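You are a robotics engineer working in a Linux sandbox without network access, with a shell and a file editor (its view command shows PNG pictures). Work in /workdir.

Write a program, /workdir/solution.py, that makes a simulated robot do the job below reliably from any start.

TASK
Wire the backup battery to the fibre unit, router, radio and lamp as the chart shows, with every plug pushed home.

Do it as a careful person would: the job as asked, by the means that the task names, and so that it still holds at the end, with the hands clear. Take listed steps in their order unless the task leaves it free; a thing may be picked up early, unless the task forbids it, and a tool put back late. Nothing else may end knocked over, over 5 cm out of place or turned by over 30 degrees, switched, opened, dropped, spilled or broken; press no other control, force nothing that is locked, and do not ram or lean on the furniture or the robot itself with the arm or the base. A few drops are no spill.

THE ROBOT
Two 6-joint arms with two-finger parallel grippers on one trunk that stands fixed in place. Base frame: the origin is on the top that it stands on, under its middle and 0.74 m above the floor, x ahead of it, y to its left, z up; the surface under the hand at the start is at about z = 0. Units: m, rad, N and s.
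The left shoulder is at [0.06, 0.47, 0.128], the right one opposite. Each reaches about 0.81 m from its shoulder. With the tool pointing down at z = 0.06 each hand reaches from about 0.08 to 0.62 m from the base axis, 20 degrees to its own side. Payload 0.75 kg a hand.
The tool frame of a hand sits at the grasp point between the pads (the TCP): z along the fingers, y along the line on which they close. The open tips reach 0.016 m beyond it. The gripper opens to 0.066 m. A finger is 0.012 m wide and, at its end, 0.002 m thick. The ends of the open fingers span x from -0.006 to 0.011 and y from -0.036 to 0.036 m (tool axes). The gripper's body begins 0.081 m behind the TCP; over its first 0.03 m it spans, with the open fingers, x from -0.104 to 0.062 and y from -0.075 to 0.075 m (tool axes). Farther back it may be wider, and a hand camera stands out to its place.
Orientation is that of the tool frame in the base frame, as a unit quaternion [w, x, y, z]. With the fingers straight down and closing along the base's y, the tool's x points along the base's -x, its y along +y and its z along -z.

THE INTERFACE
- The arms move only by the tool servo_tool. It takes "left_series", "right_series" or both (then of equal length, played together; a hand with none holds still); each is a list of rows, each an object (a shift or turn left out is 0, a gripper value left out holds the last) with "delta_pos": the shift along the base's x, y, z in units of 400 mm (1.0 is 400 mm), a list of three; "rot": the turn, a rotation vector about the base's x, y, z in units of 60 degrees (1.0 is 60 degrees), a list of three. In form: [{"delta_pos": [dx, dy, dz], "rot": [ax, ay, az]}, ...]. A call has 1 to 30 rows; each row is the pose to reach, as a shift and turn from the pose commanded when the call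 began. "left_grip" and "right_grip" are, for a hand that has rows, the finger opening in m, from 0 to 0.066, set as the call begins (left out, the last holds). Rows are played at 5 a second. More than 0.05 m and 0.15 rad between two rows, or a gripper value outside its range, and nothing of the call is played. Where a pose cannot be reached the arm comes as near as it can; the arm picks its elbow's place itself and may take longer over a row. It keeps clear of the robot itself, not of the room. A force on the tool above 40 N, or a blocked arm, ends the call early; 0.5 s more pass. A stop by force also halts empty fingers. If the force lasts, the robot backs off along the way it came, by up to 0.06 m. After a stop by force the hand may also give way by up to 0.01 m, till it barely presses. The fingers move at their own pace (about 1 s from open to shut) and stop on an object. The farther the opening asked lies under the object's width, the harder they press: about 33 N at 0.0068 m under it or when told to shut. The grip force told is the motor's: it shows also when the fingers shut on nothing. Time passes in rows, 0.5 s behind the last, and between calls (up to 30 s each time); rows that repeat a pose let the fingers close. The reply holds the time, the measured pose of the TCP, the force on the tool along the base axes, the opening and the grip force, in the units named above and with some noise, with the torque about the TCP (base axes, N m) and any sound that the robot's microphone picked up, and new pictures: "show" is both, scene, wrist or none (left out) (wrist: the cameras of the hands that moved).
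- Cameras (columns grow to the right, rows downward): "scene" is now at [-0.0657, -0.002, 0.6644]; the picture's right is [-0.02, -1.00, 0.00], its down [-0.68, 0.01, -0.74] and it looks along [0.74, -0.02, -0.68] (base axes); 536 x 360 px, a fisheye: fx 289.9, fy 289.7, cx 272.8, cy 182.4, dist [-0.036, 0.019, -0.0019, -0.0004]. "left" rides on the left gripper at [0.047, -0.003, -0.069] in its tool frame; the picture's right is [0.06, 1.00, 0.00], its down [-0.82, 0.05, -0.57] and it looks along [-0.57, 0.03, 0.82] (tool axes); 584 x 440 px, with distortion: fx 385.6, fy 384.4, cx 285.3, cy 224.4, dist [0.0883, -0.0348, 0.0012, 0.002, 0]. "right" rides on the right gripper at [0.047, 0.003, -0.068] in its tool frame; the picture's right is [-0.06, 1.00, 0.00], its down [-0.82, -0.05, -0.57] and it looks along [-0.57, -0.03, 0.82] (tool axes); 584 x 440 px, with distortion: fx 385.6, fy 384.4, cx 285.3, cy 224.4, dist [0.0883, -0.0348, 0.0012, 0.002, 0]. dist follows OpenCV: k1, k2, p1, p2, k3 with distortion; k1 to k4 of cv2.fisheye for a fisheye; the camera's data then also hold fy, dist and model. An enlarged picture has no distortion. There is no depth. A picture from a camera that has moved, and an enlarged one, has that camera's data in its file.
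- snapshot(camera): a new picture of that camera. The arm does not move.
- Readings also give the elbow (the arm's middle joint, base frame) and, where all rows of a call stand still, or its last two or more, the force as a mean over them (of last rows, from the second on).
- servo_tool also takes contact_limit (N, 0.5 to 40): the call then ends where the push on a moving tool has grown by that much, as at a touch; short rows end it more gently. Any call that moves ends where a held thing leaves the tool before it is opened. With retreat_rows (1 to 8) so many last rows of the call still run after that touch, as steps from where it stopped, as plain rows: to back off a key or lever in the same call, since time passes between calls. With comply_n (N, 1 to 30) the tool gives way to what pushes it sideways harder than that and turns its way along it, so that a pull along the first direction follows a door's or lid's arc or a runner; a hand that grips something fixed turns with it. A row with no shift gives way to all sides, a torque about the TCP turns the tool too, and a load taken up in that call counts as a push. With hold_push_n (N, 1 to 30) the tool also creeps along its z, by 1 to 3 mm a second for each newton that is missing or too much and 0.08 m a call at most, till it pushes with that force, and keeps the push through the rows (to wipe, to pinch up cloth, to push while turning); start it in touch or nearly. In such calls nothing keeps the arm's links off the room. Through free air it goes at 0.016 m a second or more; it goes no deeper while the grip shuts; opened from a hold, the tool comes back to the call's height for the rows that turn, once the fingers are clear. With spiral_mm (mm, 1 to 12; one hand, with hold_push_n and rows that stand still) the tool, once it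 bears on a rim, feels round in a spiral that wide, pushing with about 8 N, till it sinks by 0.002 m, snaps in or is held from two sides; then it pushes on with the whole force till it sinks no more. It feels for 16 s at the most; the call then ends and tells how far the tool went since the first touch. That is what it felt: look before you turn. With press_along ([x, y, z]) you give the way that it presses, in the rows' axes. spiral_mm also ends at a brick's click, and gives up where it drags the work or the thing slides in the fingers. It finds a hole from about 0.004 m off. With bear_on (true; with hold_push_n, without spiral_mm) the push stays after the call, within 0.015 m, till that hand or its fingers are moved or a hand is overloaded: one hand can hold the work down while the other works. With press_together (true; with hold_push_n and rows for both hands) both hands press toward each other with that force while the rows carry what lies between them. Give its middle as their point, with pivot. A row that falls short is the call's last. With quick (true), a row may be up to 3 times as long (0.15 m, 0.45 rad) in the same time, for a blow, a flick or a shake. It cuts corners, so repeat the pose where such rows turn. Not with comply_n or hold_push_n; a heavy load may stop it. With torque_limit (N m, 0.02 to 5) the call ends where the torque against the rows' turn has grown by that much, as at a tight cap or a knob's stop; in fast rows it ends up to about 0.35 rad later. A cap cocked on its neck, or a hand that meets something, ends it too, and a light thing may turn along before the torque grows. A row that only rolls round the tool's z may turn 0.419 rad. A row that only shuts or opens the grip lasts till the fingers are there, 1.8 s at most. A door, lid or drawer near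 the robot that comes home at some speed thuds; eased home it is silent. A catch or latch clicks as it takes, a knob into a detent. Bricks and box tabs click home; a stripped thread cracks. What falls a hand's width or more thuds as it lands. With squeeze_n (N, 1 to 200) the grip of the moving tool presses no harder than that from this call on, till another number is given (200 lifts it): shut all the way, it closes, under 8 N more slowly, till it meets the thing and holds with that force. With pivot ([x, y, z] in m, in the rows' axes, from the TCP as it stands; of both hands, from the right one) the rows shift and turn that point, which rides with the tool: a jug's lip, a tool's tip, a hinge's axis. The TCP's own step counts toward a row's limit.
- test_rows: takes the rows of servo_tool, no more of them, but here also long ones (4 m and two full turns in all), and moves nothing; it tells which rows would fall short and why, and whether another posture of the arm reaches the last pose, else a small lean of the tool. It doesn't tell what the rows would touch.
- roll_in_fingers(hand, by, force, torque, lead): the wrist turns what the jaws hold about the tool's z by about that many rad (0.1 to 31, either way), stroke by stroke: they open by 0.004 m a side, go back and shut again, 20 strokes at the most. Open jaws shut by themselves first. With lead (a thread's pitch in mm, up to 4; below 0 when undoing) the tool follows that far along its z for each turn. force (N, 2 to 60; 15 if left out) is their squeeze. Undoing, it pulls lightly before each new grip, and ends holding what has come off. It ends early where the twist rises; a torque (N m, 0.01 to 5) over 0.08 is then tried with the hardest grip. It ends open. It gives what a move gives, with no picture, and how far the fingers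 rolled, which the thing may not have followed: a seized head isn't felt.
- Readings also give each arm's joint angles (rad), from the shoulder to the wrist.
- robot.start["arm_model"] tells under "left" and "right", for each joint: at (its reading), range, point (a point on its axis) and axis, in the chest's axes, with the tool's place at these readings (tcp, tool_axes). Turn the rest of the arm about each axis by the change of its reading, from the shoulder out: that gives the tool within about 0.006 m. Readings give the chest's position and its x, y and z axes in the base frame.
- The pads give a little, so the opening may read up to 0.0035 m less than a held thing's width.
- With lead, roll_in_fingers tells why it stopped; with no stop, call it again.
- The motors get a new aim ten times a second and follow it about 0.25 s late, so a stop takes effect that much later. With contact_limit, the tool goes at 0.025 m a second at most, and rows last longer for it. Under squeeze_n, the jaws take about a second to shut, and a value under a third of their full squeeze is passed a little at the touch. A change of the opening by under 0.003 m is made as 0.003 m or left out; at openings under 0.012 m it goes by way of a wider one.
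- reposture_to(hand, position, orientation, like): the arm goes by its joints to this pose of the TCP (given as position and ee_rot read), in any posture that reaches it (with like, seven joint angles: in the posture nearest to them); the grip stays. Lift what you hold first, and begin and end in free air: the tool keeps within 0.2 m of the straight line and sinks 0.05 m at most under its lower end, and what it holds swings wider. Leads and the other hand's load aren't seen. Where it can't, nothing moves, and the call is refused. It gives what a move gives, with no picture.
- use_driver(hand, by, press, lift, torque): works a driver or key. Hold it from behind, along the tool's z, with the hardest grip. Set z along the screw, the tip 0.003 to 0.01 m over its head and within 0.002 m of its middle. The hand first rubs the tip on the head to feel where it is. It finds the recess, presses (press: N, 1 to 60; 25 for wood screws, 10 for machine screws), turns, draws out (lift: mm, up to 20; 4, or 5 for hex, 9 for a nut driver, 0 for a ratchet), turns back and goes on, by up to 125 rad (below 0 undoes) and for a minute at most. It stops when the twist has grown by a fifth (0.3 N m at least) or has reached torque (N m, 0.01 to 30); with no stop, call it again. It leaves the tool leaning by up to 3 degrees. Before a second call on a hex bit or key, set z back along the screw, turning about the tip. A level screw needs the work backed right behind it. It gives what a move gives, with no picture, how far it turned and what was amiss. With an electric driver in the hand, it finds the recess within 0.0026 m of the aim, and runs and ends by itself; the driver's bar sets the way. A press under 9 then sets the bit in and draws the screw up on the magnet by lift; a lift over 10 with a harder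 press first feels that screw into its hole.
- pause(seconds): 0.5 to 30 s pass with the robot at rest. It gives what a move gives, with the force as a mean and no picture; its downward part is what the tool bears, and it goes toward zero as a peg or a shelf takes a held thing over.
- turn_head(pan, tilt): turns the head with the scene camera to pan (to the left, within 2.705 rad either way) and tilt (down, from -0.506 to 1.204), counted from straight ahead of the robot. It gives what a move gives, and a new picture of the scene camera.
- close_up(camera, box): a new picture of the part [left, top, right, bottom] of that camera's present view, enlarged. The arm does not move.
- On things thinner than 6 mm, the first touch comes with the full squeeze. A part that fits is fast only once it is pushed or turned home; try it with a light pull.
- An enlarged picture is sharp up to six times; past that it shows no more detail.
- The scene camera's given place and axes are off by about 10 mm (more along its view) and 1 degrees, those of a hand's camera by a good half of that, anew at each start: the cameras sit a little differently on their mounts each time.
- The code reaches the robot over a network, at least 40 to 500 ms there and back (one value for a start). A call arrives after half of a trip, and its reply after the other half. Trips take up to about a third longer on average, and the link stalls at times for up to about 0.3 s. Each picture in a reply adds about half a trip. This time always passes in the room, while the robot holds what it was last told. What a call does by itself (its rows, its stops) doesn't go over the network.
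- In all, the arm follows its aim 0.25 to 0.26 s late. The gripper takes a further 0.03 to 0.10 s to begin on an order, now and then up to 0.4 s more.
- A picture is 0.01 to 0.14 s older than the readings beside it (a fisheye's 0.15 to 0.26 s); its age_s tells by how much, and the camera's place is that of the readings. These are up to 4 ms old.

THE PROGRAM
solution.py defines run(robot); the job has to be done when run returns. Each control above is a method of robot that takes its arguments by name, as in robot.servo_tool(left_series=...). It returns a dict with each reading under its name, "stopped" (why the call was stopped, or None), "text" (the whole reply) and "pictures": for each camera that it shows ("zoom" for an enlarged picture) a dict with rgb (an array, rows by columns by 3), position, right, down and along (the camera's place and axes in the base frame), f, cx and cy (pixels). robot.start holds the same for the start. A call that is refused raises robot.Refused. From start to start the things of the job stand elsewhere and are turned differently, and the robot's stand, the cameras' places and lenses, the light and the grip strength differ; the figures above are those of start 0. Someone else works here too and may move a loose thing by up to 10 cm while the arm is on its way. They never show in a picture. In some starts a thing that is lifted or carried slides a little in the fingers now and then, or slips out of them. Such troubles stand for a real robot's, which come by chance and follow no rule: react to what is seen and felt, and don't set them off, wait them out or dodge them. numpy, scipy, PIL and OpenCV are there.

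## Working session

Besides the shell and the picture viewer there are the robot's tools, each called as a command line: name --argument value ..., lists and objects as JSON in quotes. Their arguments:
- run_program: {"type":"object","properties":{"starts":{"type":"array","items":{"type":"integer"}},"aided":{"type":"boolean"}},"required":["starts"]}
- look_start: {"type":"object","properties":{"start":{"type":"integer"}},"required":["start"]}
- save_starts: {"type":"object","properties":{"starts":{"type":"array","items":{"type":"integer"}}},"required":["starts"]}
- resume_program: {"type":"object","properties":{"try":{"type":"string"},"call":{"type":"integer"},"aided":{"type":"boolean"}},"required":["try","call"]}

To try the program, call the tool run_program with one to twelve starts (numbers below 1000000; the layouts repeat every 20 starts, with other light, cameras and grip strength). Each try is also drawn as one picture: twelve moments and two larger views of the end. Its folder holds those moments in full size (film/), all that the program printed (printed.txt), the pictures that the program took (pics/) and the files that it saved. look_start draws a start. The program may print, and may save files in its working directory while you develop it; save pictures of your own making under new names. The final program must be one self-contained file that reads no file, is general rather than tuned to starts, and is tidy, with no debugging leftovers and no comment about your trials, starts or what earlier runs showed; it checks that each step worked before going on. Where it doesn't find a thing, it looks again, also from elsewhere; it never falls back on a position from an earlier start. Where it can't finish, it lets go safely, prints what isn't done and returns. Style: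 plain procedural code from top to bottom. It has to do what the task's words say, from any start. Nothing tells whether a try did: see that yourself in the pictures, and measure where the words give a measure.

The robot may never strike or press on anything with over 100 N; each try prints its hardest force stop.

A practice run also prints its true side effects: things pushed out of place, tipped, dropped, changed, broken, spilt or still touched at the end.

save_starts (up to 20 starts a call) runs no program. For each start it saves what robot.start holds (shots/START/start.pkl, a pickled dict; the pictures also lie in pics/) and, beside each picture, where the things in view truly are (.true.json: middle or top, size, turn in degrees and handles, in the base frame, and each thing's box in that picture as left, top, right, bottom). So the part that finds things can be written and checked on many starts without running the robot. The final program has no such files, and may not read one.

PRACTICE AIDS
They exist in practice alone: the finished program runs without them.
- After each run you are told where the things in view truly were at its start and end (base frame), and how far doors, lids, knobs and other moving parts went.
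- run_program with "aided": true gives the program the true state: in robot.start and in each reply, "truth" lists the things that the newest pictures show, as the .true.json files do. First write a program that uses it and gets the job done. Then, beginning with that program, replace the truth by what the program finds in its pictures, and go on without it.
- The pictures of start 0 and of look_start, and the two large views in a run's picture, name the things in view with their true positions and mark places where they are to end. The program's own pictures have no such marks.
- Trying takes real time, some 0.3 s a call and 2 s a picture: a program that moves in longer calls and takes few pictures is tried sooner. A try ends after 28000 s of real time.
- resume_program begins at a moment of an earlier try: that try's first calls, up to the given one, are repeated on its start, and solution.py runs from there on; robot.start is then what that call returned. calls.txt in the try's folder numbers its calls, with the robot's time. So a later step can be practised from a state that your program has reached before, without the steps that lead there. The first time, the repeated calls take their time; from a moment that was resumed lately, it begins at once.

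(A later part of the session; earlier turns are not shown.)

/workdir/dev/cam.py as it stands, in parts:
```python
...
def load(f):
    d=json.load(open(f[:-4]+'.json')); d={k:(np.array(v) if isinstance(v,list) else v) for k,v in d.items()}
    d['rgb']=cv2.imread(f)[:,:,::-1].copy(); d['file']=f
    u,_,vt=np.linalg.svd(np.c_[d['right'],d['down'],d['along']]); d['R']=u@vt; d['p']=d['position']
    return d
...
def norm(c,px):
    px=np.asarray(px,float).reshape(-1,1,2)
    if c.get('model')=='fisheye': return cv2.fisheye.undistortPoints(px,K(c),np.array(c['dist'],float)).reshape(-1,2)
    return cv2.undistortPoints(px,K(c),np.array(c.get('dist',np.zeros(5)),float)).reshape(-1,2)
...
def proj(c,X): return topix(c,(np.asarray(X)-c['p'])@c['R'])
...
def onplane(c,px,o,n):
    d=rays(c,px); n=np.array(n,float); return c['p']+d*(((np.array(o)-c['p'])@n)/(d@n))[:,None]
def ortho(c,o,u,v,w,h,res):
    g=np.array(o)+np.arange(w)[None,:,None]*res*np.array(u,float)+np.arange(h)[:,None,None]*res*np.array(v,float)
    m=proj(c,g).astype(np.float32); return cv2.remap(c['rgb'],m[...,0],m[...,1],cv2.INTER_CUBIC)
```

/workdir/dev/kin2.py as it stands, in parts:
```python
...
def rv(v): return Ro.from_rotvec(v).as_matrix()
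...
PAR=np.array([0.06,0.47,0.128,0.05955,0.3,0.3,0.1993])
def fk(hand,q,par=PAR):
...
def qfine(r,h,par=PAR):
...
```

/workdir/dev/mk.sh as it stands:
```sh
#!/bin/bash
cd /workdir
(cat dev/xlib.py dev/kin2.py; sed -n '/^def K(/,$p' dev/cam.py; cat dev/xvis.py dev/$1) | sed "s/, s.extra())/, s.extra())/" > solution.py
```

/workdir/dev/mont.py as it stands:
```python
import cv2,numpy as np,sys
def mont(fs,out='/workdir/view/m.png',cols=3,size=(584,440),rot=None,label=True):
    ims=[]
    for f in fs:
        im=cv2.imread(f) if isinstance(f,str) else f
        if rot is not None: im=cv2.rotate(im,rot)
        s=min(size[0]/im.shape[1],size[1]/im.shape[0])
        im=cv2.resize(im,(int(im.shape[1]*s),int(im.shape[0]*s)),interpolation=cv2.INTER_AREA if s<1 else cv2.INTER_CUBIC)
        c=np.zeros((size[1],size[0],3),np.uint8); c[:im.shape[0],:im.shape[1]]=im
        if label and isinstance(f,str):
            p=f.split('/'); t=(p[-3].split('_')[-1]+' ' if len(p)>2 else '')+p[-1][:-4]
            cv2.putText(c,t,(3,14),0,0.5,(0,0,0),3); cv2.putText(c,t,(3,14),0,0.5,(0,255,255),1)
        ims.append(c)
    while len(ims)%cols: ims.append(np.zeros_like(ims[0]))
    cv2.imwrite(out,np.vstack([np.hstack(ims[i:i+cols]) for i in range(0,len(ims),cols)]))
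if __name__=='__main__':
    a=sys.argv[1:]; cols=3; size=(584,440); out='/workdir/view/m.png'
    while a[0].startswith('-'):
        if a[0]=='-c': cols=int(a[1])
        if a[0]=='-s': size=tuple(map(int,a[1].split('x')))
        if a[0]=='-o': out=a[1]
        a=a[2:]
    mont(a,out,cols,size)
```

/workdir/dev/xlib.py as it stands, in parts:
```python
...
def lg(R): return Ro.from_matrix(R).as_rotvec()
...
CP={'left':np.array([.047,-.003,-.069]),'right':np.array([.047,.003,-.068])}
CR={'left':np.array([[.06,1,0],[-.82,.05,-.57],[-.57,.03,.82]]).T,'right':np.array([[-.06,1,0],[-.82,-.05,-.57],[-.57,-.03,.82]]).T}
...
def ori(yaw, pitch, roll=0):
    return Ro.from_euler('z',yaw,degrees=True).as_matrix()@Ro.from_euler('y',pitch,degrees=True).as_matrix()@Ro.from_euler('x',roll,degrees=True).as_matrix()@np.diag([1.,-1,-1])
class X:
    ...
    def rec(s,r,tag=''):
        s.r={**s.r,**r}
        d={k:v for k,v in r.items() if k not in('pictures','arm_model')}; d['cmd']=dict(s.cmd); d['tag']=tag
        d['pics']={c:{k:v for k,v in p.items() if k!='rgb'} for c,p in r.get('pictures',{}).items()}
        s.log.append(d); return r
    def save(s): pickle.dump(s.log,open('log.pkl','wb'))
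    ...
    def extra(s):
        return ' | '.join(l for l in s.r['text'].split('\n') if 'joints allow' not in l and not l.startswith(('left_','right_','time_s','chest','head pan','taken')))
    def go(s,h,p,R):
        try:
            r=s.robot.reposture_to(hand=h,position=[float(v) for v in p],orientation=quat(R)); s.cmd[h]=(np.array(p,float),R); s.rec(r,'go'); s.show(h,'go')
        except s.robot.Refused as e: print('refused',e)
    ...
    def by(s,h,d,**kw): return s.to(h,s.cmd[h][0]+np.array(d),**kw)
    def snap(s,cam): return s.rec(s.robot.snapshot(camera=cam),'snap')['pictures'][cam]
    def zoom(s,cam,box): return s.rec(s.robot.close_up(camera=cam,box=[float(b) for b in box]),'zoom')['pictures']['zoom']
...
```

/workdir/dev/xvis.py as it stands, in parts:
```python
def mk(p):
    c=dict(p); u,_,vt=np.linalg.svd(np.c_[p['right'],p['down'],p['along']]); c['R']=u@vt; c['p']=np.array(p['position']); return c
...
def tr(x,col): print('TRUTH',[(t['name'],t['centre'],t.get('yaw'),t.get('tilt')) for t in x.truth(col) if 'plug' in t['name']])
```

run_program --starts '[0]' --aided true

```text
start 0: the program crashed; ended at 11 s after 16 calls; force stops 0; side effects: none; picture: runs/014_start0/film.png
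truly, at the start (base frame, m): yellow lead middle [0.447, -0.094, 0.003]; yellow round plug middle [0.478, 0.149, 0.006], turned 7.0 degrees; yellow round plug middle [0.386, -0.333, 0.006], turned 170.0 degrees; blue lead middle [0.4, -0.004, 0.004]; blue round plug middle [0.407, 0.242, 0.006], turned 3.0 degrees; blue round plug middle [0.424, -0.248, 0.006], turned -162.0 degrees; white lead middle [0.516, -0.017, 0.003]; white flat plug middle [0.485, -0.26, 0.005], turned 173.0 degrees; white small flat plug middle [0.548, 0.226, 0.005], turned -7.0 degrees; orange lead middle [0.457, 0.096, 0.003]; orange flat plug middle [0.377, -0.128, 0.005], turned 148.0 degrees
truly, at the end (base frame, m): yellow lead middle [0.447, -0.094, 0.003]; yellow round plug middle [0.478, 0.149, 0.006], turned 7.0 degrees; yellow round plug middle [0.386, -0.333, 0.006], turned 170.0 degrees; blue lead middle [0.4, -0.004, 0.004]; blue round plug middle [0.407, 0.242, 0.006], turned 3.0 degrees; blue round plug middle [0.424, -0.248, 0.006], turned -162.0 degrees; white lead middle [0.516, -0.017, 0.003]; white flat plug middle [0.485, -0.26, 0.005], turned 173.0 degrees; white small flat plug middle [0.548, 0.226, 0.005], turned -7.0 degrees; orange lead middle [0.457, 0.096, 0.003]; orange flat plug middle [0.377, -0.128, 0.005], turned 148.0 degrees; orange round plug middle [0.499, 0.335, 0.006], turned -14.0 degrees
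go right t 1.6 p [ 402.3 -349.5  240.8] cmd-p [-2.3 -0.5  9.2] rot [ 0.6 -1.4 -0.1] F [11.6, 4.5, 4.2] M [-0.17, 0.2, 0.03] op 0.066 0.1  
refused it found no way there; nothing moved
go left t 4.4 p [483.4 231.7  44.7] cmd-p [2.  0.2 3.6] rot [-0.4 -0.7 -0.3] F [0.1, -1.2, 4.2] M [0.06, 0.19, 0.06] op 0.066 0.1  
go left t 7.2 p [497.2 339.   76. ] cmd-p [ 1.8 -0.9  6.5] rot [-0.5 -0.5 -0.4] F [-16.7, 4.4, -1.1] M [0.01, -0.24, 0.01] op 0.066 0.1  
go left t 10.2 p [434.9 350.4  39.6] cmd-p [ 2.7 -2.   9.7] rot [-0.5 -1.7 -0.3] F [8.3, -2.3, -2.1] M [0.02, 0.26, 0.04] op 0.066 0.1  
refused it found no way there; nothing moved
Traceback (most recent call last):
  File "solution.py", line 161, in run
    x.go(h,p,R); zat(x,h,P,0.036)
                 ~~~^^^^^^^^^^^^^
  File "solution.py", line 151, in zat
    return x.zoom(h,[max(0,u-s),max(0,v-s*0.75),min(584,u+s),min(440,v+s*0.75)])
           ~~~~~~^^^^^^^^^^^^^^^^^^^^^^^^^^^^^^^^^^^^^^^^^^^^^^^^^^^^^^^^^^^^^^^
  File "solution.py", line 49, in zoom
    def zoom(s,cam,box): return s.rec(s.robot.close_up(camera=cam,box=[float(b) for b in box]),'zoom')['pictures']['zoom']
                                      ~~~~~~~~~~~~~~~~^^^^^^^^^^^^^^^^^^^^^^^^^^^^^^^^^^^^^^^^
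Refused: -117.42020685230554 is not a number from 0 to 584
```

```bash
cd /workdir; python - <<'E'
import pickle
s=pickle.load(open('shots/0/start.pkl','rb'))
for h in ('left','right'):
    m=s['arm_model'][h]
    print(h, {k:(v if k!='joints' else None) for k,v in m.items()} if isinstance(m,dict) else None)
    for j in (m['joints'] if isinstance(m,dict) and 'joints' in m else []): print(j)
print([k for k in s])
for i in range(10):
    s=pickle.load(open(f'shots/{i}/start.pkl','rb'))
    m=s['arm_model']['left']
    print(i,s['chest position'],s['left_position'],s['right_position'],m['joints'][1]['point'],s['left_joint angles'])
E
```

```text
left {'at': [1.05505, 0.34767, 0.0, 0.81996, 0.00279, 1.98968, 1.04982], 'range': [[-3.05433, 3.05433], [-1.81514, 1.22173], [0.0, 0.0], [0.03491, 3.10669], [-3.05433, 3.05433], [-1.8326, 2.19911], [-3.05433, 3.05433]], 'point': [[0.06, 0.47, -0.048], [0.06, 0.47, 0.0], [0.06, 0.47, 0.0], [0.138, 0.3324, 0.2618], [0.2287, 0.1724, 0.3403], [0.2741, 0.0923, 0.3795], [0.273, 0.0936, 0.2748]], 'axis': [[0.0, 0.0, -1.0], [0.8699, 0.4931, 0.0], [0.0, 0.0, 0.0], [0.8699, 0.4931, 0.0], [-0.4536, 0.8001, -0.3925], [0.8705, 0.4922, -0.0026], [0.0099, -0.0122, 0.9999]], 'slides': [False, False, False, False, False, False, False], 'tcp': [0.2722, 0.0948, 0.1798], 'tool_axes': [[-0.9999, 0.0055, 0.0091], [0.0056, 0.9999, 0.0122], [-0.0091, 0.0122, -0.9999]]}
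right {'at': [1.04912, 0.25377, 0.0, 0.96272, -0.00017, 1.93924, 1.04441], 'range': [[-3.05433, 3.05433], [-1.81514, 1.22173], [0.0, 0.0], [0.03491, 3.10669], [-3.05433, 3.05433], [-1.8326, 2.19911], [-3.05433, 3.05433]], 'point': [[0.06, -0.47, -0.048], [0.06, -0.47, 0.0], [0.06, -0.47, 0.0], [0.1263, -0.3548, 0.2755], [0.2197, -0.1921, 0.3449], [0.2665, -0.1108, 0.3796], [0.2658, -0.1121, 0.2749]], 'axis': [[0.0, 0.0, 1.0], [-0.8669, 0.4984, 0.0], [0.0, 0.0, 0.0], [-0.8669, 0.4984, 0.0], [0.4674, 0.813, 0.3471], [-0.8669, 0.4985, -0.0002], [-0.0068, -0.0123, -0.9999]], 'slides': [False, False, False, False, False, False, False], 'tcp': [0.2652, -0.1133, 0.1799], 'tool_axes': [[-1.0, -0.0038, 0.0061], [-0.0038, 0.9999, -0.0123], [-0.006, -0.0123, -0.9999]]}
['stopped', 'text', 'time_s', 'left_position', 'left_ee_rot', 'left_contact_force', 'left_moment', 'left_opening', 'left_grasp_force', 'left_joint angles', 'left_elbow', 'right_position', 'right_ee_rot', 'right_contact_force', 'right_moment', 'right_opening', 'right_grasp_force', 'right_joint angles', 'right_elbow', 'chest position', 'chest axes', 'head pan, tilt', 'pictures', 'arm_model']Traceback (most recent call last):
  File "<stdin>", line 11, in <module>
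KeyError: 'joints'
```

```bash
cd /workdir; python - <<'E'
import pickle
for i in range(10):
    s=pickle.load(open(f'shots/{i}/start.pkl','rb'))
    m=s['arm_model']['left']
    print(i,s['chest position'],s['left_position'],s['right_position'],m['point'][1],s['arm_model']['right']['point'][1],s['left_joint angles'],s['chest axes'][0])
E
cat >> dev/kin2.py <<'E'
LIM=np.array([[-3.054,3.054],[-1.815,1.221],[0.035,3.106],[-3.054,3.054],[-1.832,2.199],[-3.054,3.054]])
def aik(hand,p,R,par=PAR):
    s=1 if hand=='left' else -1
    sx,sy,sz,a,b,c,d=par
    w=p-R[:,2]*d-np.array([sx,s*sy,sz]); q1=-s*np.arctan2(w[1],w[0]); r=np.hypot(w[0],w[1]); D=np.linalg.norm(w); u=np.hypot(a,b)
    if D>u+c-1e-4: return None
    al=np.arccos((u*u+D*D-c*c)/(2*u*D)); be=np.arccos((u*u+c*c-D*D)/(2*u*c))
    q2=np.pi/2-np.arctan2(w[2],r)-al-np.arctan2(a,b); q3=np.pi-be+np.arctan2(a,b)
    R3=rv([0,0,-s*q1])@rv([0,q2+q3-np.pi/2,0]); W=R3.T@R@np.array([[0,0,1],[0,1,0],[-1,0,0.]]).T
    q5=np.arccos(np.clip(W[0,0],-1,1)); q4=-s*np.arctan2(W[1,0],-W[2,0]); q6_=-s*np.arctan2(W[0,1],W[0,2])
    return np.array([q1,q2,q3,q4,q5,q6_])
def okq(q,m=0.03): return q is not None and (q>LIM[:,0]+m).all() and (q<LIM[:,1]-m).all()
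E
python - <<'E'
import sys; sys.path.insert(0,'/workdir/dev')
from kin2 import *
rng=np.random.default_rng(0)
for h in ('left','right'):
  for k in range(3):
    q=np.array([0.8,0.5,0.9,0.2,1.5,-2])+rng.normal(size=6)*0.2
    p,R,_,_=fk(h,q); print(np.abs(aik(h,p,R)-q).max())
E
```

```text
0 [-0.0001, 0.0, 0.1282] [0.2723, 0.0949, 0.3078] [0.2653, -0.1134, 0.3081] [0.06, 0.47, 0.0] [0.06, -0.47, 0.0] [1.056, 0.347, 0.0, 0.82, 0.003, 1.99, 1.051] [1.0, 0.0, 0.0]
1 [0.0, -0.0001, 0.128] [0.2575, 0.131, 0.3083] [0.2754, -0.0877, 0.3074] [0.06, 0.47, 0.0] [0.06, -0.47, 0.0] [1.044, 0.173, 0.0, 1.077, 0.0, 1.906, 1.037] [1.0, -0.0002, 0.0]
2 [-0.0001, -0.0, 0.1279] [0.397, 0.4693, 0.3043] [0.3051, -0.1785, 0.3081] [0.06, 0.47, 0.0] [0.06, -0.47, 0.0] [0.003, -0.035, 0.0, 1.356, -0.002, 1.834, 0.0] [1.0, -0.0002, 0.0]
3 [0.0, 0.0001, 0.1279] [0.3089, 0.172, 0.308] [0.276, -0.0864, 0.3076] [0.06, 0.47, 0.0] [0.06, -0.47, 0.0] [0.874, 0.157, 0.0, 1.098, 0.0, 1.901, 0.871] [1.0, -0.0002, 0.0]
4 [0.0, -0.0, 0.128] [0.262, 0.1217, 0.3079] [0.2705, -0.0997, 0.3078] [0.06, 0.47, 0.0] [0.06, -0.47, 0.0] [1.045, 0.216, 0.0, 1.018, 0.002, 1.923, 1.042] [1.0, -0.0002, 0.0]
5 [0.0001, 0.0, 0.128] [0.2774, 0.0809, 0.3075] [0.2567, -0.1319, 0.3078] [0.06, 0.47, 0.0] [0.06, -0.47, 0.0] [1.061, 0.428, 0.0, 0.689, 0.0, 2.039, 1.056] [1.0, -0.0002, 0.0]
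6 [-0.0, 0.0, 0.1278] [0.2635, 0.1175, 0.308] [0.2688, -0.1056, 0.3072] [0.06, 0.47, 0.0] [0.06, -0.47, 0.0] [1.047, 0.234, 0.0, 0.991, 0.002, 1.932, 1.04] [1.0, -0.0002, 0.0]
7 [-0.0, -0.0, 0.1279] [0.2681, 0.1077, 0.3079] [0.2633, -0.1177, 0.3076] [0.06, 0.47, 0.0] [0.06, -0.47, 0.0] [1.049, 0.283, 0.0, 0.92, 0.0, 1.953, 1.045] [1.0, -0.0002, 0.0]
8 [0.0002, 0.0001, 0.128] [0.2994, 0.1878, 0.308] [0.2692, -0.1047, 0.3077] [0.06, 0.47, 0.0] [0.06, -0.47, 0.0] [0.867, 0.089, 0.0, 1.19, 0.0, 1.878, 0.862] [1.0, -0.0002, 0.0]
9 [-0.0001, 0.0002, 0.1281] [0.2999, 0.1875, 0.3085] [0.2711, -0.0999, 0.3078] [0.06, 0.47, 0.0] [0.06, -0.47, 0.0] [0.867, 0.089, 0.0, 1.189, -0.002, 1.876, 0.864] [1.0, -0.0002, 0.0]
2.220446049250313e-16
1.6653345369377348e-15
4.440892098500626e-16
7.771561172376096e-16
5.551115123125783e-16
9.43689570931383e-16
```

```bash
cd /workdir; cat > dev/e7.py <<'E'
def zat(x,h,P,half):
    c=mk(x.snap(h)); u,v=proj(c,np.array(P)); s=half*c['f']/np.linalg.norm(np.array(P)-c['p'])
    return x.zoom(h,[max(0,u-s),max(0,v-s*0.75),min(584,u+s),min(440,v+s*0.75)])
def run(robot):
    x=X(robot)
    x.go('right',(0.40,-0.35,0.25),ori(180,0))
    for h,L in (('left',(((0.548,0.226,0.005),83),((0.499,0.335,0.006),76),((0.478,0.149,0.006),97))),('right',(((0.485,-0.26,0.005),83),((0.424,-0.248,0.006),108)))):
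        s=1 if h=='left' else -1
        for P,yaw in L:
            P=np.array(P)
            for pitch in (-34.8,20):
                for y in (yaw-90,yaw+90):
                    R=ori(y,pitch); p=P-R@CR[h][:,2]*0.17-R@CP[h]
                    if okq(aik(h,p,R),0.05) and (p[0]>0.40 or p[2]>0.1):
                        x.go(h,p,R); zat(x,h,P,0.036); break
        x.go(h,(0.40,0.35*s,0.25),ori(180,0))
    x.save()
E
bash dev/mk.sh e7.py
```

```text
(no output)
```

run_program --starts '[0]' --aided true

```text
start 0: the program ran to its end; ended at 40 s after 33 calls; force stops 0; side effects: none; picture: runs/015_start0/film.png
truly, at the start (base frame, m): yellow lead middle [0.447, -0.094, 0.003]; yellow round plug middle [0.478, 0.149, 0.006], turned 7.0 degrees; yellow round plug middle [0.386, -0.333, 0.006], turned 170.0 degrees; blue lead middle [0.4, -0.004, 0.004]; blue round plug middle [0.407, 0.242, 0.006], turned 3.0 degrees; blue round plug middle [0.424, -0.248, 0.006], turned -162.0 degrees; white lead middle [0.516, -0.017, 0.003]; white flat plug middle [0.485, -0.26, 0.005], turned 173.0 degrees; white small flat plug middle [0.548, 0.226, 0.005], turned -7.0 degrees; orange lead middle [0.457, 0.096, 0.003]; orange flat plug middle [0.377, -0.128, 0.005], turned 148.0 degrees
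truly, at the end (base frame, m): yellow lead middle [0.447, -0.094, 0.003]; yellow round plug middle [0.478, 0.149, 0.006], turned 7.0 degrees; yellow round plug middle [0.386, -0.333, 0.006], turned 170.0 degrees; blue lead middle [0.4, -0.004, 0.004]; blue round plug middle [0.407, 0.242, 0.006], turned 3.0 degrees; blue round plug middle [0.424, -0.248, 0.006], turned -162.0 degrees; white lead middle [0.516, -0.017, 0.003]; white flat plug middle [0.485, -0.26, 0.005], turned 173.0 degrees; white small flat plug middle [0.548, 0.226, 0.005], turned -7.0 degrees; orange lead middle [0.457, 0.096, 0.003]; orange flat plug middle [0.377, -0.128, 0.005], turned 148.0 degrees
go right t 1.6 p [ 402.3 -349.5  240.8] cmd-p [-2.3 -0.5  9.2] rot [ 0.6 -1.4 -0.1] F [11.6, 4.5, 4.2] M [-0.17, 0.2, 0.03] op 0.066 0.1  
go left t 5.0 p [547.2 227.3  86.3] cmd-p [1.8 0.7 5. ] rot [-0.3 -0.5  0. ] F [0.3, -1.8, 3.7] M [0.17, 0.11, 0.04] op 0.066 0.1  
go left t 8.5 p [474.8 236.2  38.7] cmd-p [ 2.5 -3.6 15.4] rot [-1.3 -1.7  0.3] F [5.5, -3.5, -4.3] M [-0.12, -0.23, -0.09] op 0.066 0.1  
go left t 12.4 p [497.8 336.   79. ] cmd-p [ 2.5  0.8 13.3] rot [-0.6 -1.7  0.1] F [9.7, -3.1, -1.2] M [0.07, 0.23, 0.05] op 0.066 0.0  
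go left t 16.0 p [428.4 351.8  46.2] cmd-p [ 1.2 -1.7  8.9] rot [-0.5 -1.1  0.2] F [7.2, -2.0, -4.0] M [-0.01, -0.22, -0.07] op 0.066 0.0  
go left t 18.7 p [475.4 155.2  84.2] cmd-p [ 3.1 -4.   8.1] rot [-0.2 -0.9 -0.2] F [-5.5, 6.3, 0.6] M [-0.11, 0.05, 0.02] op 0.066 0.0  
go left t 22.2 p [406.8 140.6  44. ] cmd-p [ 1.  -2.3 11.1] rot [-1.1 -0.9  0.3] F [5.0, -6.2, -1.0] M [0.16, 0.05, 0.0] op 0.066 0.1  
go left t 24.3 p [400.9 349.2 237.6] cmd-p [-0.9  0.8 12.4] rot [-0.7 -1.5 -0.1] F [1.5, -0.7, -3.4] M [-0.01, -0.18, 0.0] op 0.066 0.1  
go right t 26.8 p [ 485.4 -264.5   89.6] cmd-p [-0.4  2.4  2.5] rot [ 0.1 -0.3  0.7] F [0.4, 0.9, 3.4] M [-0.12, 0.17, -0.21] op 0.066 0.0  
go right t 29.9 p [ 553.8 -270.9   47.1] cmd-p [1.7 0.1 7.9] rot [ 0.5 -0.8  0.2] F [-9.0, -1.5, 1.2] M [0.03, -0.32, -0.06] op 0.066 0.1  
go right t 33.3 p [ 424.4 -252.2   82.6] cmd-p [ 0.5  2.3 10.5] rot [ 0.9 -1.4  0.6] F [8.3, 6.6, -2.4] M [-0.17, 0.19, -0.13] op 0.066 0.0  
go right t 36.1 p [ 489.1 -228.3   49. ] cmd-p [3.4 0.3 7. ] rot [ 0.7 -0.5  0. ] F [-15.2, -7.7, -1.2] M [0.03, -0.26, -0.02] op 0.066 0.0  
go right t 39.8 p [ 401.3 -347.8  240.2] cmd-p [-1.3 -2.2  9.8] rot [ 0.5 -1.5 -0.6] F [11.4, 4.5, 5.0] M [0.01, 0.27, 0.04] op 0.066 0.0
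```

```bash
cd /workdir; python dev/mont.py -c 4 -s 490x372 runs/015*/pics/*zoom.png
```

```text
(no output)
```

View /workdir/view/m.png

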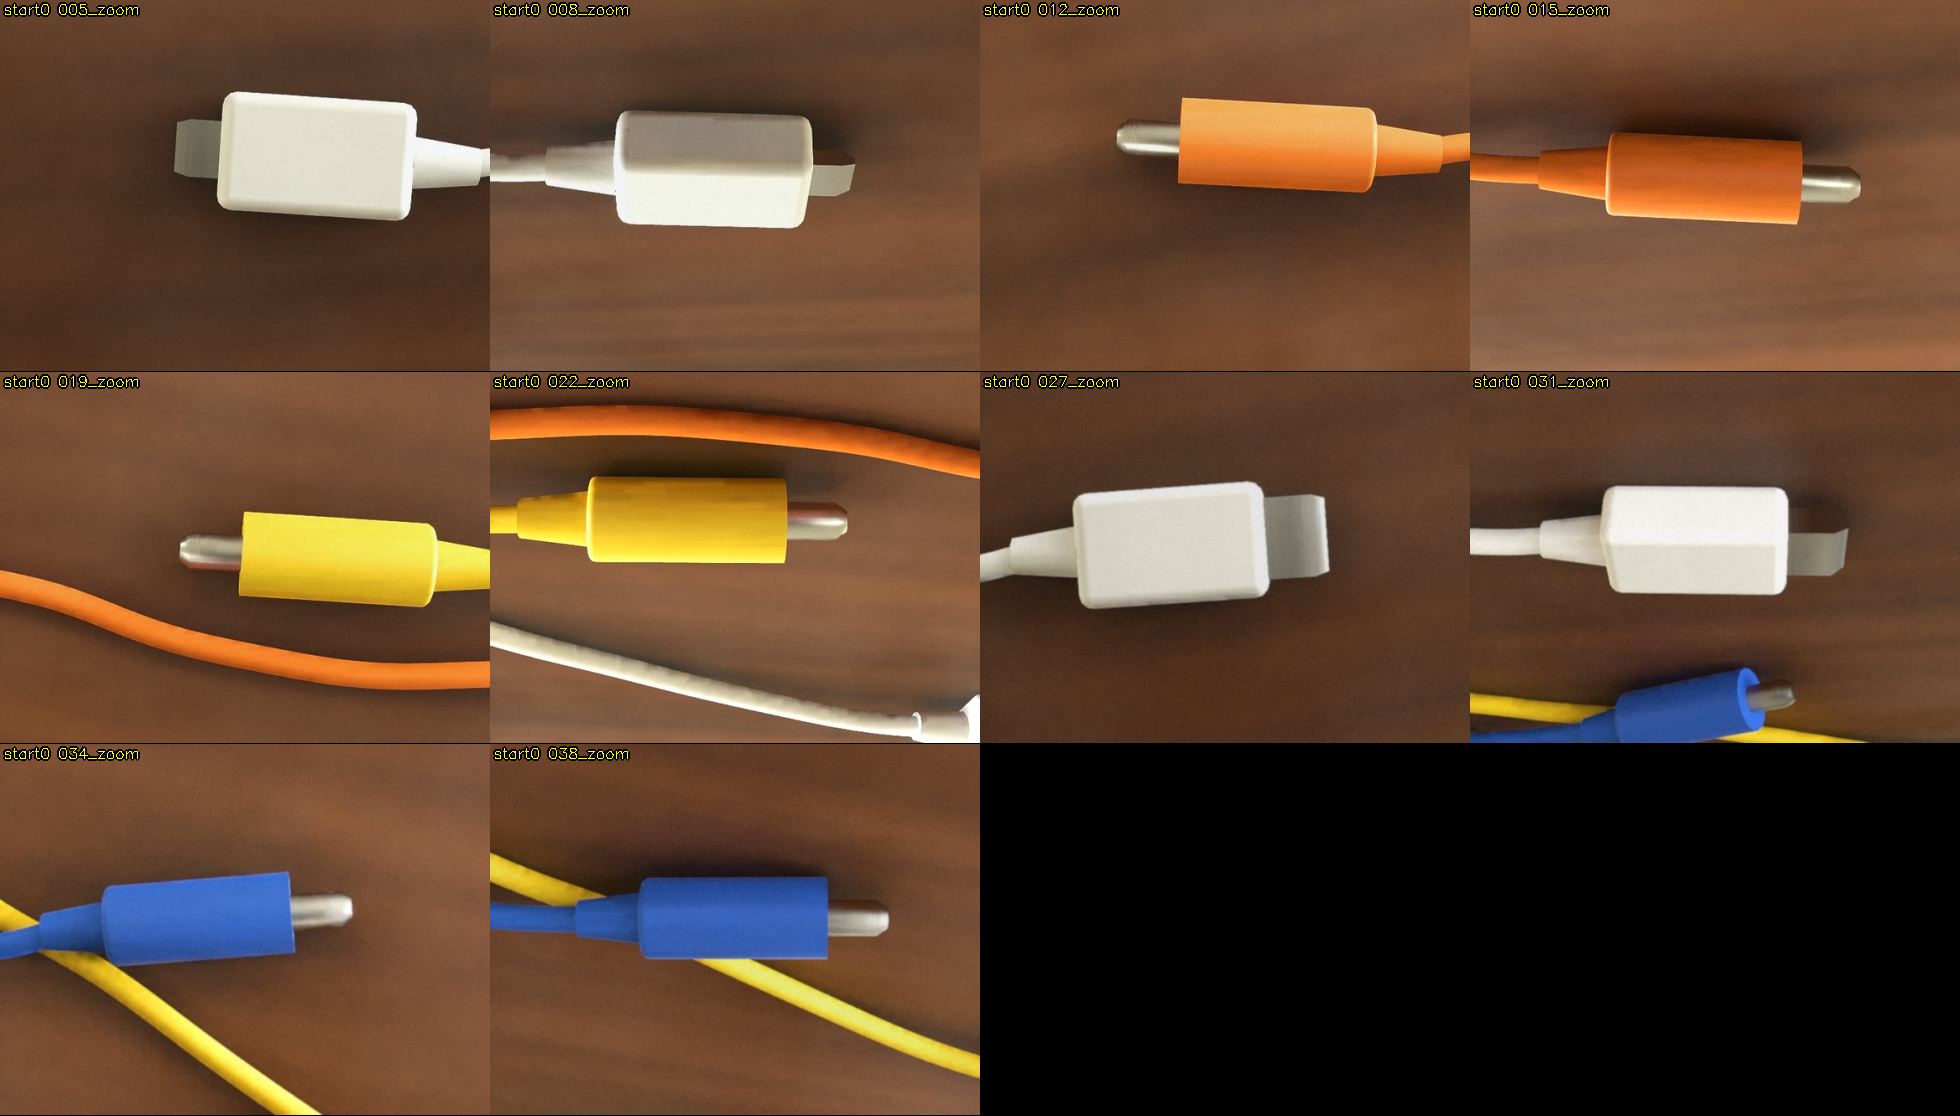

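```bash
cd /workdir; cat > dev/a6.py <<'E'
import sys; sys.path.insert(0,'/workdir/dev')
from cam import *
outs=[]
for n,zc,ang in (('005',0.009,0),('012',0.006,0),('027',0.009,0),('034',0.006,0)):
    c=load(f'runs/015_start0/pics/{n}_zoom.png')
    hsv=cv2.cvtColor(c['rgb'],cv2.COLOR_RGB2HSV).astype(int)
    m={'005':(hsv[...,1]<50)&(hsv[...,2]>170),'027':(hsv[...,1]<50)&(hsv[...,2]>150),'012':(hsv[...,2]>200)&(hsv[...,1]>100),'034':(hsv[...,0]>100)&(hsv[...,0]<125)&(hsv[...,1]>100)}[n].astype(np.uint8)
    m=cv2.morphologyEx(m,cv2.MORPH_OPEN,np.ones((70,70),np.uint8))
    P=onplane(c,np.argwhere(m)[::20,::-1],[0,0,zc],[0,0,1]); o=P.mean(0); w,v=np.linalg.eigh(np.cov(P[:,:2].T))
    hull=cv2.minAreaRect((P[:,:2]*1000).astype(np.float32)); 
    u=np.r_[v[:,1],0]; 
    im0=ortho(c,o-u*0.03-np.cross([0,0,1],u)*0.0125,u,np.cross([0,0,1],u),1200,500,0.00005)
    print(n,c['f'],np.linalg.norm(o-c['p']))
    im=im0[:,:,::-1].copy()
    for k in range(0,1200,20): cv2.line(im,(k,0),(k,14 if k%100 else 30),(0,255,255),1)
    for k in range(0,500,20): cv2.line(im,(0,k),(14 if k%100 else 30,k),(0,255,255),1)
    outs.append(im)
cv2.imwrite('view/m.png',np.vstack([np.hstack(outs[:2]),np.hstack(outs[2:])])[:, :])
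E
python dev/a6.py
```

```text
005 1333.3 0.16022647063501158
012 1265.8 0.15576000826892625
027 1369.0 0.16456172122918605
034 1302.8 0.16047398963911846
```

View /workdir/view/m.png

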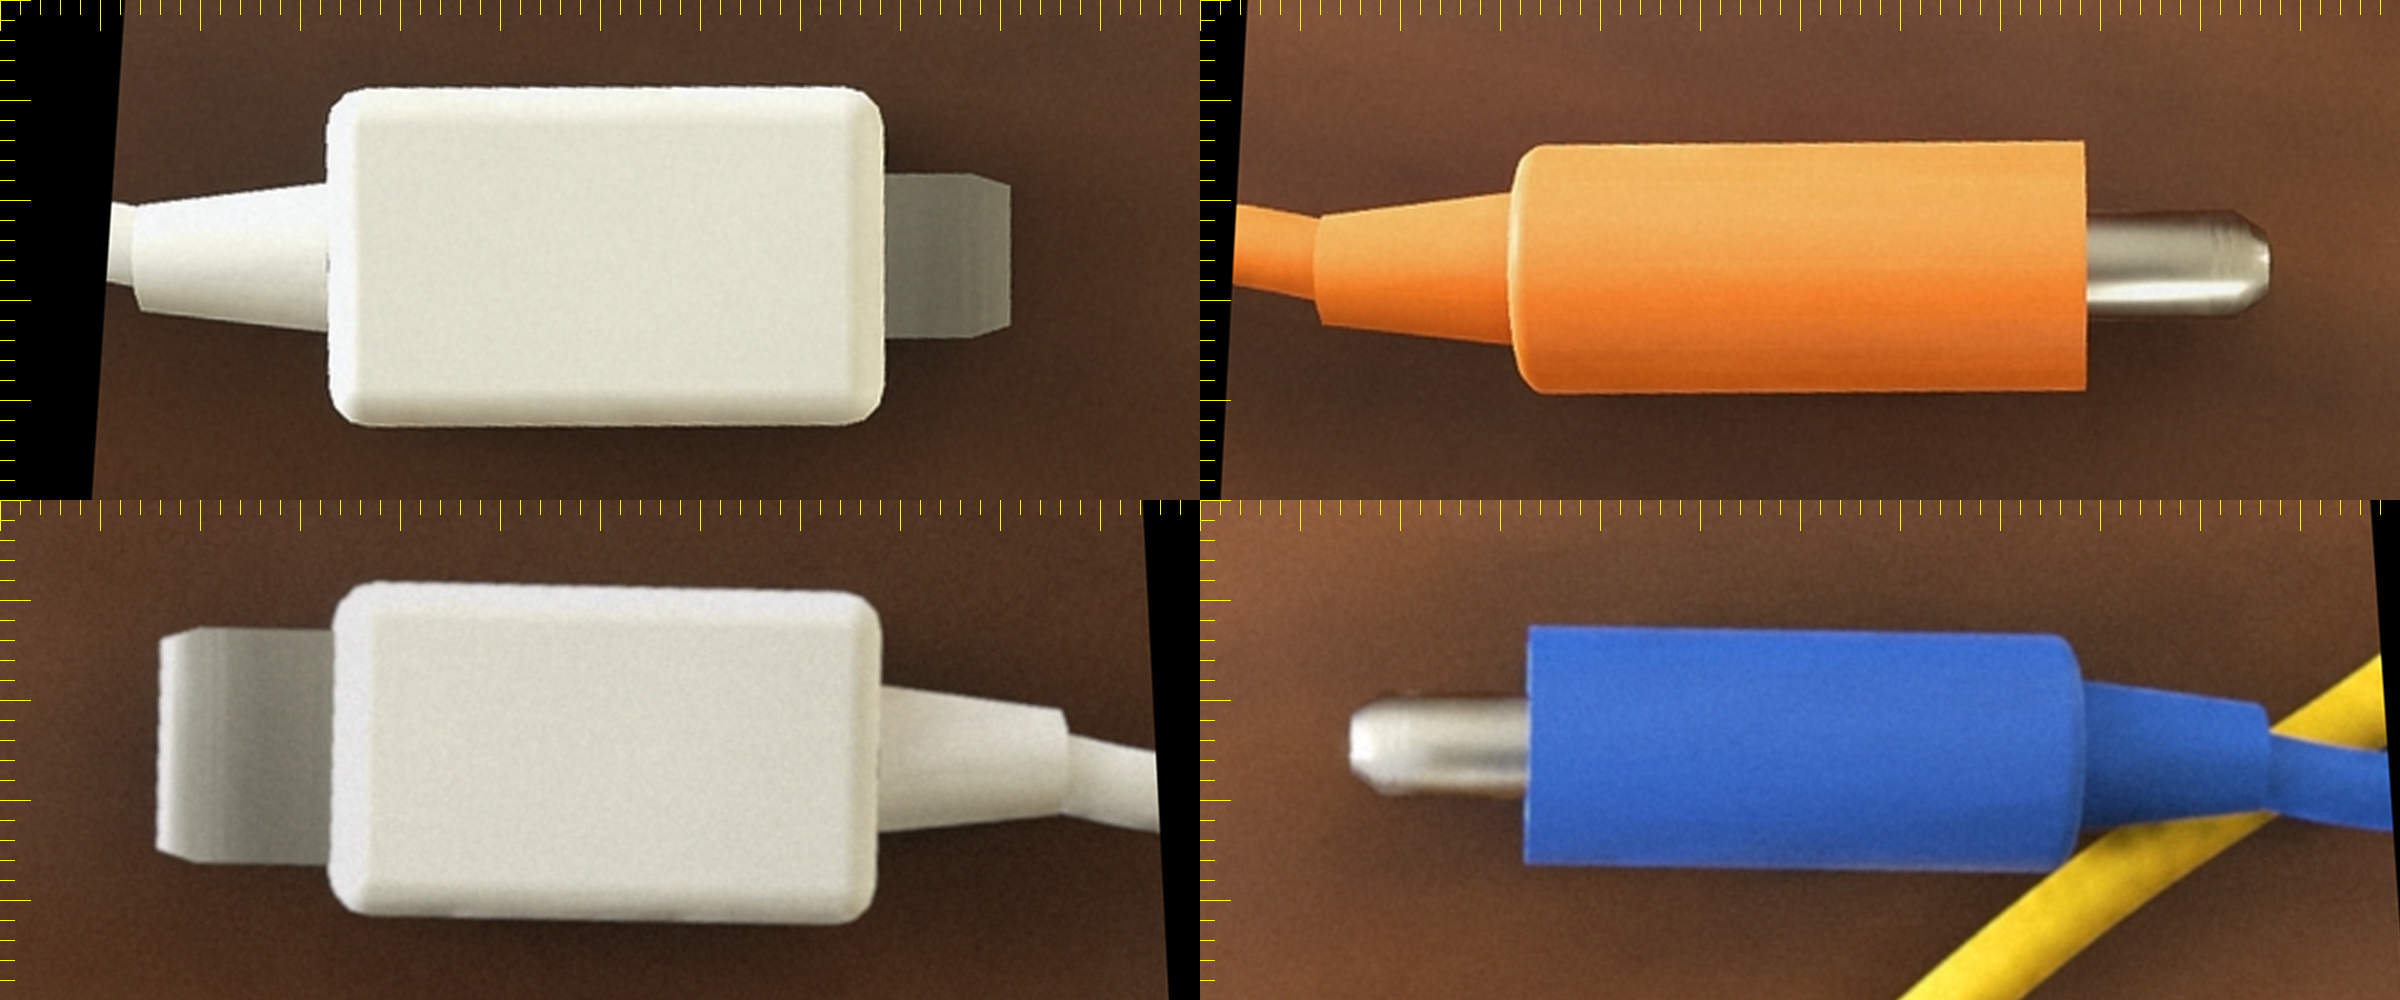

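```bash
cd /workdir; cat > dev/e6.py <<'E'
def run(robot):
    x=X(robot); x.rec(robot.pause(seconds=0.5))
    h='right'
    x.by(h,[0,0.001,-0.003],hold=2); x.zoom(h,[200,170,380,305]); tr(x,'white')
    r=x.by(h,[0,0,0],hold=10,hold_push_n=18,press_along=[-1,0,0],spiral_mm=5); print(r['text']); x.zoom(h,[200,170,380,305]); tr(x,'white')
    r=x.by(h,[0,0,0],hold=20,hold_push_n=18,press_along=[-1,0,0]); print(r['text']); x.zoom(h,[200,170,380,305]); tr(x,'white')
    x.save()
E
bash dev/mk.sh e6.py
```

```text
(no output)
```

resume_program --try "runs/012_start0" --call 88 --aided true

```text
start 0: the program ran to its end; ended at 95 s after 7 calls; force stops 2, the hardest at 40 N; side effects: bk white lead a is still touched; picture: runs/016_start0/film.png
truly, at the start (base frame, m): yellow lead middle [0.447, -0.094, 0.003]; yellow round plug middle [0.478, 0.149, 0.006], turned 7.0 degrees; yellow round plug middle [0.386, -0.333, 0.006], turned 170.0 degrees; blue lead middle [0.4, -0.004, 0.004]; blue round plug middle [0.407, 0.242, 0.006], turned 3.0 degrees; blue round plug middle [0.424, -0.248, 0.006], turned -162.0 degrees; white lead middle [0.516, -0.017, 0.003]; white flat plug middle [0.485, -0.26, 0.005], turned 173.0 degrees; white small flat plug middle [0.548, 0.226, 0.005], turned -7.0 degrees; orange lead middle [0.457, 0.096, 0.003]; orange flat plug middle [0.377, -0.128, 0.005], turned 148.0 degrees
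truly, at the end (base frame, m): yellow lead middle [0.447, -0.094, 0.003]; yellow round plug middle [0.478, 0.149, 0.006], turned 7.0 degrees; yellow round plug middle [0.386, -0.333, 0.006], turned 170.0 degrees; blue lead middle [0.4, -0.004, 0.004]; blue round plug middle [0.407, 0.242, 0.006], turned 3.0 degrees; blue round plug middle [0.424, -0.248, 0.006], turned -162.0 degrees; white lead middle [0.52, 0.041, 0.013]; white flat plug middle [0.335, 0.003, 0.044], turned 85.0 degrees; white small flat plug middle [0.548, 0.226, 0.005], turned 26.0 degrees; orange lead middle [0.457, 0.096, 0.003]; orange round plug middle [0.499, 0.335, 0.006], turned -14.0 degrees
4]
right_moment: [0.17, -0.12, 0.01]
right_opening: 0.0159
right_grasp_force: 32.8
right_joint angles: [0.998, 0.806, 0.0, 0.899, 0.12, 1.471, -2.072]
right_elbow: [0.1989, -0.253, 0.2931]
right joints allow a turn about the tool's z of: [5.061, -0.873]
the right tool went since the first touch: [-0.0046, 0.0048, 0.0071]
chest position: [-0.0001, 0.0, 0.1282]
chest axes: [[1.0, 0.0, -0.0001], [0.0, 1.0, 0.0], [0.0001, 0.0, 1.0]]
head pan, tilt: [-0.021, 0.744]
stops so far: 1, the hardest at 40 N
stopped in row 11 (right hand): the force on the tool passed its limit at 40 N (the readings are from after the stop); the commanded pose is now the measured one
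TRUTH [('white flat plug', [0.335, 0.003, 0.044], 85.0, 85), ('white small flat plug', [0.548, 0.226, 0.005], 26.0, 90)]
to right t 94.7 p [336.6   3.6  54. ] cmd-p [ 6.9  0.9 -8.9] rot [-2.3  3.1  4.7] F [-8.7, -12.8, -5.7] M [0.24, -0.15, -0.05] op 0.0161 32.9 stopped in row 4 (right hand): the force on the tool passed its limit at 40 N (the readings are from after the stop); the commanded pose is now the measured one stops so far: 2, the hardest at 40 N | stopped in row 4 (right hand): the force on the tool passed its limit at 40 N (the readings are from after the stop); the commanded pose is now the measured one
time_s: 94.7
left_position: [0.4194, 0.3502, 0.1929]
left_ee_rot: [-0.009, 0.0, 1.0, 0.004]
left_contact_force: [0.9, 0.2, -0.2]
left_mean force: [0.4, -0.21, -0.05]
left_moment: [0.0, -0.01, 0.03]
left_opening: 0.066
left_grasp_force: 0.0
left_joint angles: [0.321, 0.082, 0.0, 1.587, 0.0, 1.492, 0.321]
left_elbow: [0.1401, 0.4431, 0.4219]
right_position: [0.3366, 0.0036, 0.054]
right_ee_rot: [-0.023, 0.997, -0.04, -0.06]
right_contact_force: [-8.7, -12.8, -5.7]
right_mean force: [8.89, 10.44, 1.79]
right_moment: [0.24, -0.15, -0.05]
right_opening: 0.0161
right_grasp_force: 32.9
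right_joint angles: [0.997, 0.792, 0.0, 0.927, 0.127, 1.445, -2.082]
right_elbow: [0.1989, -0.256, 0.2961]
right joints allow a turn about the tool's z of: [5.061, -0.873]
chest position: [-0.0001, 0.0, 0.1282]
chest axes: [[1.0, 0.0, 0.0], [0.0, 1.0, 0.0], [0.0, 0.0, 1.0]]
head pan, tilt: [-0.021, 0.744]
stops so far: 2, the hardest at 40 N
stopped in row 4 (right hand): the force on the tool passed its limit at 40 N (the readings are from after the stop); the commanded pose is now the measured one
TRUTH [('white flat plug', [0.335, 0.003, 0.044], 85.0, 85), ('white small flat plug', [0.548, 0.226, 0.005], 26.0, 90)]
```

```bash
cd /workdir; grep -E '^to |TRUTH' runs/016*/printed.txt | cut -c1-330; python dev/mont.py -c 3 $(ls runs/016*/pics/*zoom.png | tail -3)
```

```text
to right t 82.3 p [343.6   4.3  48.3] cmd-p [-0.1  0.2 -3.2] rot [-0.2  0.1  0. ] F [5.1, 8.2, -0.3] M [-0.18, 0.18, 0.03] op 0.0159 33.1  
TRUTH [('white flat plug', [0.341, 0.003, 0.039], 90.0, 90), ('white small flat plug', [0.548, 0.226, 0.005], 25.0, 90)]
to right t 93.0 p [336.6   3.8  53.9] cmd-p [ 6.9  0.7 -8.8] rot [-1.4  3.1  5. ] F [-8.4, -12.0, -6.0] M [0.17, -0.12, 0.01] op 0.0159 32.8 stopped in row 11 (right hand): the force on the tool passed its limit at 40 N (the readings are from after the stop); the commanded pose is now the measured one the right tool went since t
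TRUTH [('white flat plug', [0.335, 0.003, 0.044], 85.0, 85), ('white small flat plug', [0.548, 0.226, 0.005], 26.0, 90)]
to right t 94.7 p [336.6   3.6  54. ] cmd-p [ 6.9  0.9 -8.9] rot [-2.3  3.1  4.7] F [-8.7, -12.8, -5.7] M [0.24, -0.15, -0.05] op 0.0161 32.9 stopped in row 4 (right hand): the force on the tool passed its limit at 40 N (the readings are from after the stop); the commanded pose is now the measured one stops so far: 2, the hardes
TRUTH [('white flat plug', [0.335, 0.003, 0.044], 85.0, 85), ('white small flat plug', [0.548, 0.226, 0.005], 26.0, 90)]
```

View /workdir/view/m.png

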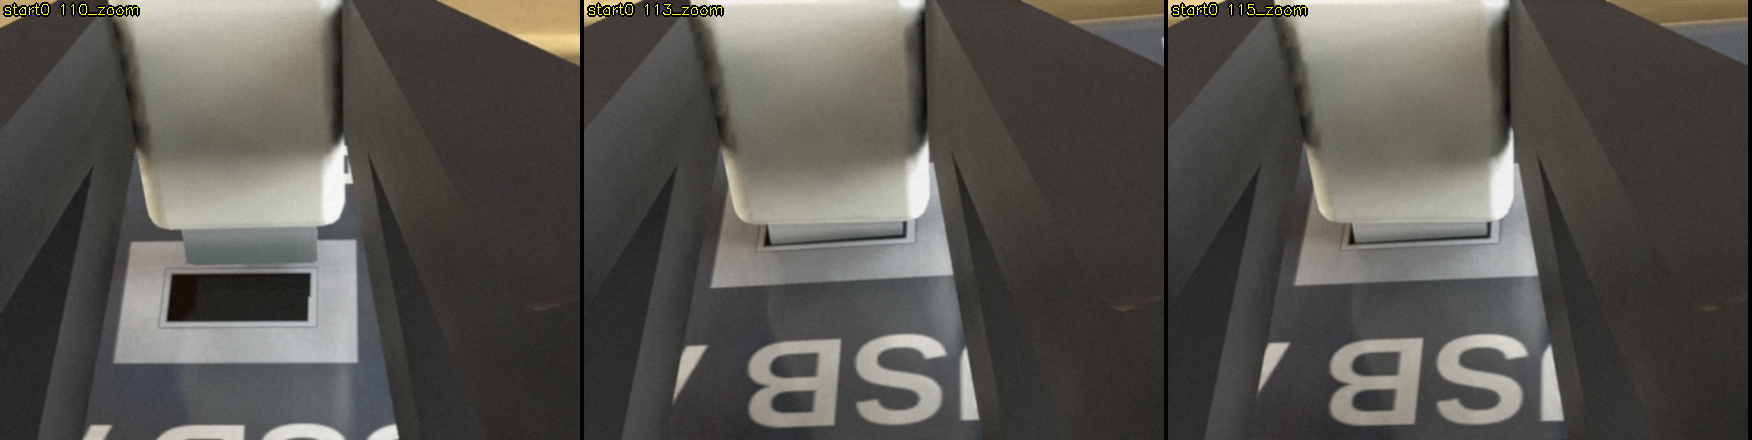

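```bash
cd /workdir; cat > dev/xj.py <<'E'
def play(x,h,qs,tag='play',**kw):
    c,Rc=x.cmd[h]; rows=[]
    for q in qs:
        p,R=fk(h,q)[:2]; rows.append({'delta_pos':list((p-c)/0.4),'rot':list(lg(R@Rc.T)/(np.pi/3))})
    r=x.robot.servo_tool(**{h+'_series':rows},**kw); x.cmd[h]=(p,R); x.rec(r,tag)
    x.log[-1]['qc']=np.array(q); x.log[-1]['h']=h; x.log[-1]['q']=qfine(r,h)
    if r['stopped'] or 'out of reach' in r['text']: print('STOP',r['stopped'],x.extra())
    return x.log[-1]['q']
def lin(a,b,n): return [a+(b-a)*k/n for k in range(1,n+1)]
E
sed -i 's#cat dev/xvis.py dev/$1#cat dev/xvis.py dev/xj.py dev/$1#' dev/mk.sh
cat > dev/e8.py <<'E'
def run(robot):
    x=X(robot)
    for h,s in (('left',1),('right',-1)):
        x.go(h,(0.40,0.35*s,0.25),ori(180,0))
    for h,s in (('left',1),('right',-1)):
        x.go(h,(0.44,0.3*s,0.2),ori(90*s,0))
        for P,th in (((0.42,0.34,0.10),20),((0.42,0.19,0.10),12),((0.41,0.08,0.12),10),((0.52,0.25,0.10),0)):
            p=np.array(P)*[1,s,1]; R=ori(0,th); q0=aik(h,p,R)
            x.go(h,p,R)
            d=np.array([0.03,0.05,-0.05,0.03,0.03,0.03])
            q=q0
            for sg in (1,-1,1):
                qm=play(x,h,lin(q0,q0-sg*d,3)+[q0-sg*d]*2+lin(q0-sg*d,q0,4)+[q0],'band%d'%sg)
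            for k in range(1,9): play(x,h,[q0+np.sign(d)*0.002*k]*2,'step')
            x.rec(robot.pause(seconds=5),'pause'); x.log[-1].update(qc=x.log[-2]['qc'],h=h,q=qfine(x.r,h))
            for sg in (1,-1):
                f=np.array([0.005,0.018,-0.010,0.005,0.005,0.005])*sg
                play(x,h,[q0+f*a*(-1)**k for k,a in enumerate((1.8,1.6,1.4,1.25,1.1,1.0,0.85,0.7)) for _ in range(2)]+[q0,q0],'dither')
        x.go(h,(0.44,0.3*s,0.2),ori(90*s,0))
    x.save()
E
bash dev/mk.sh e8.py
```

```text
(no output)
```

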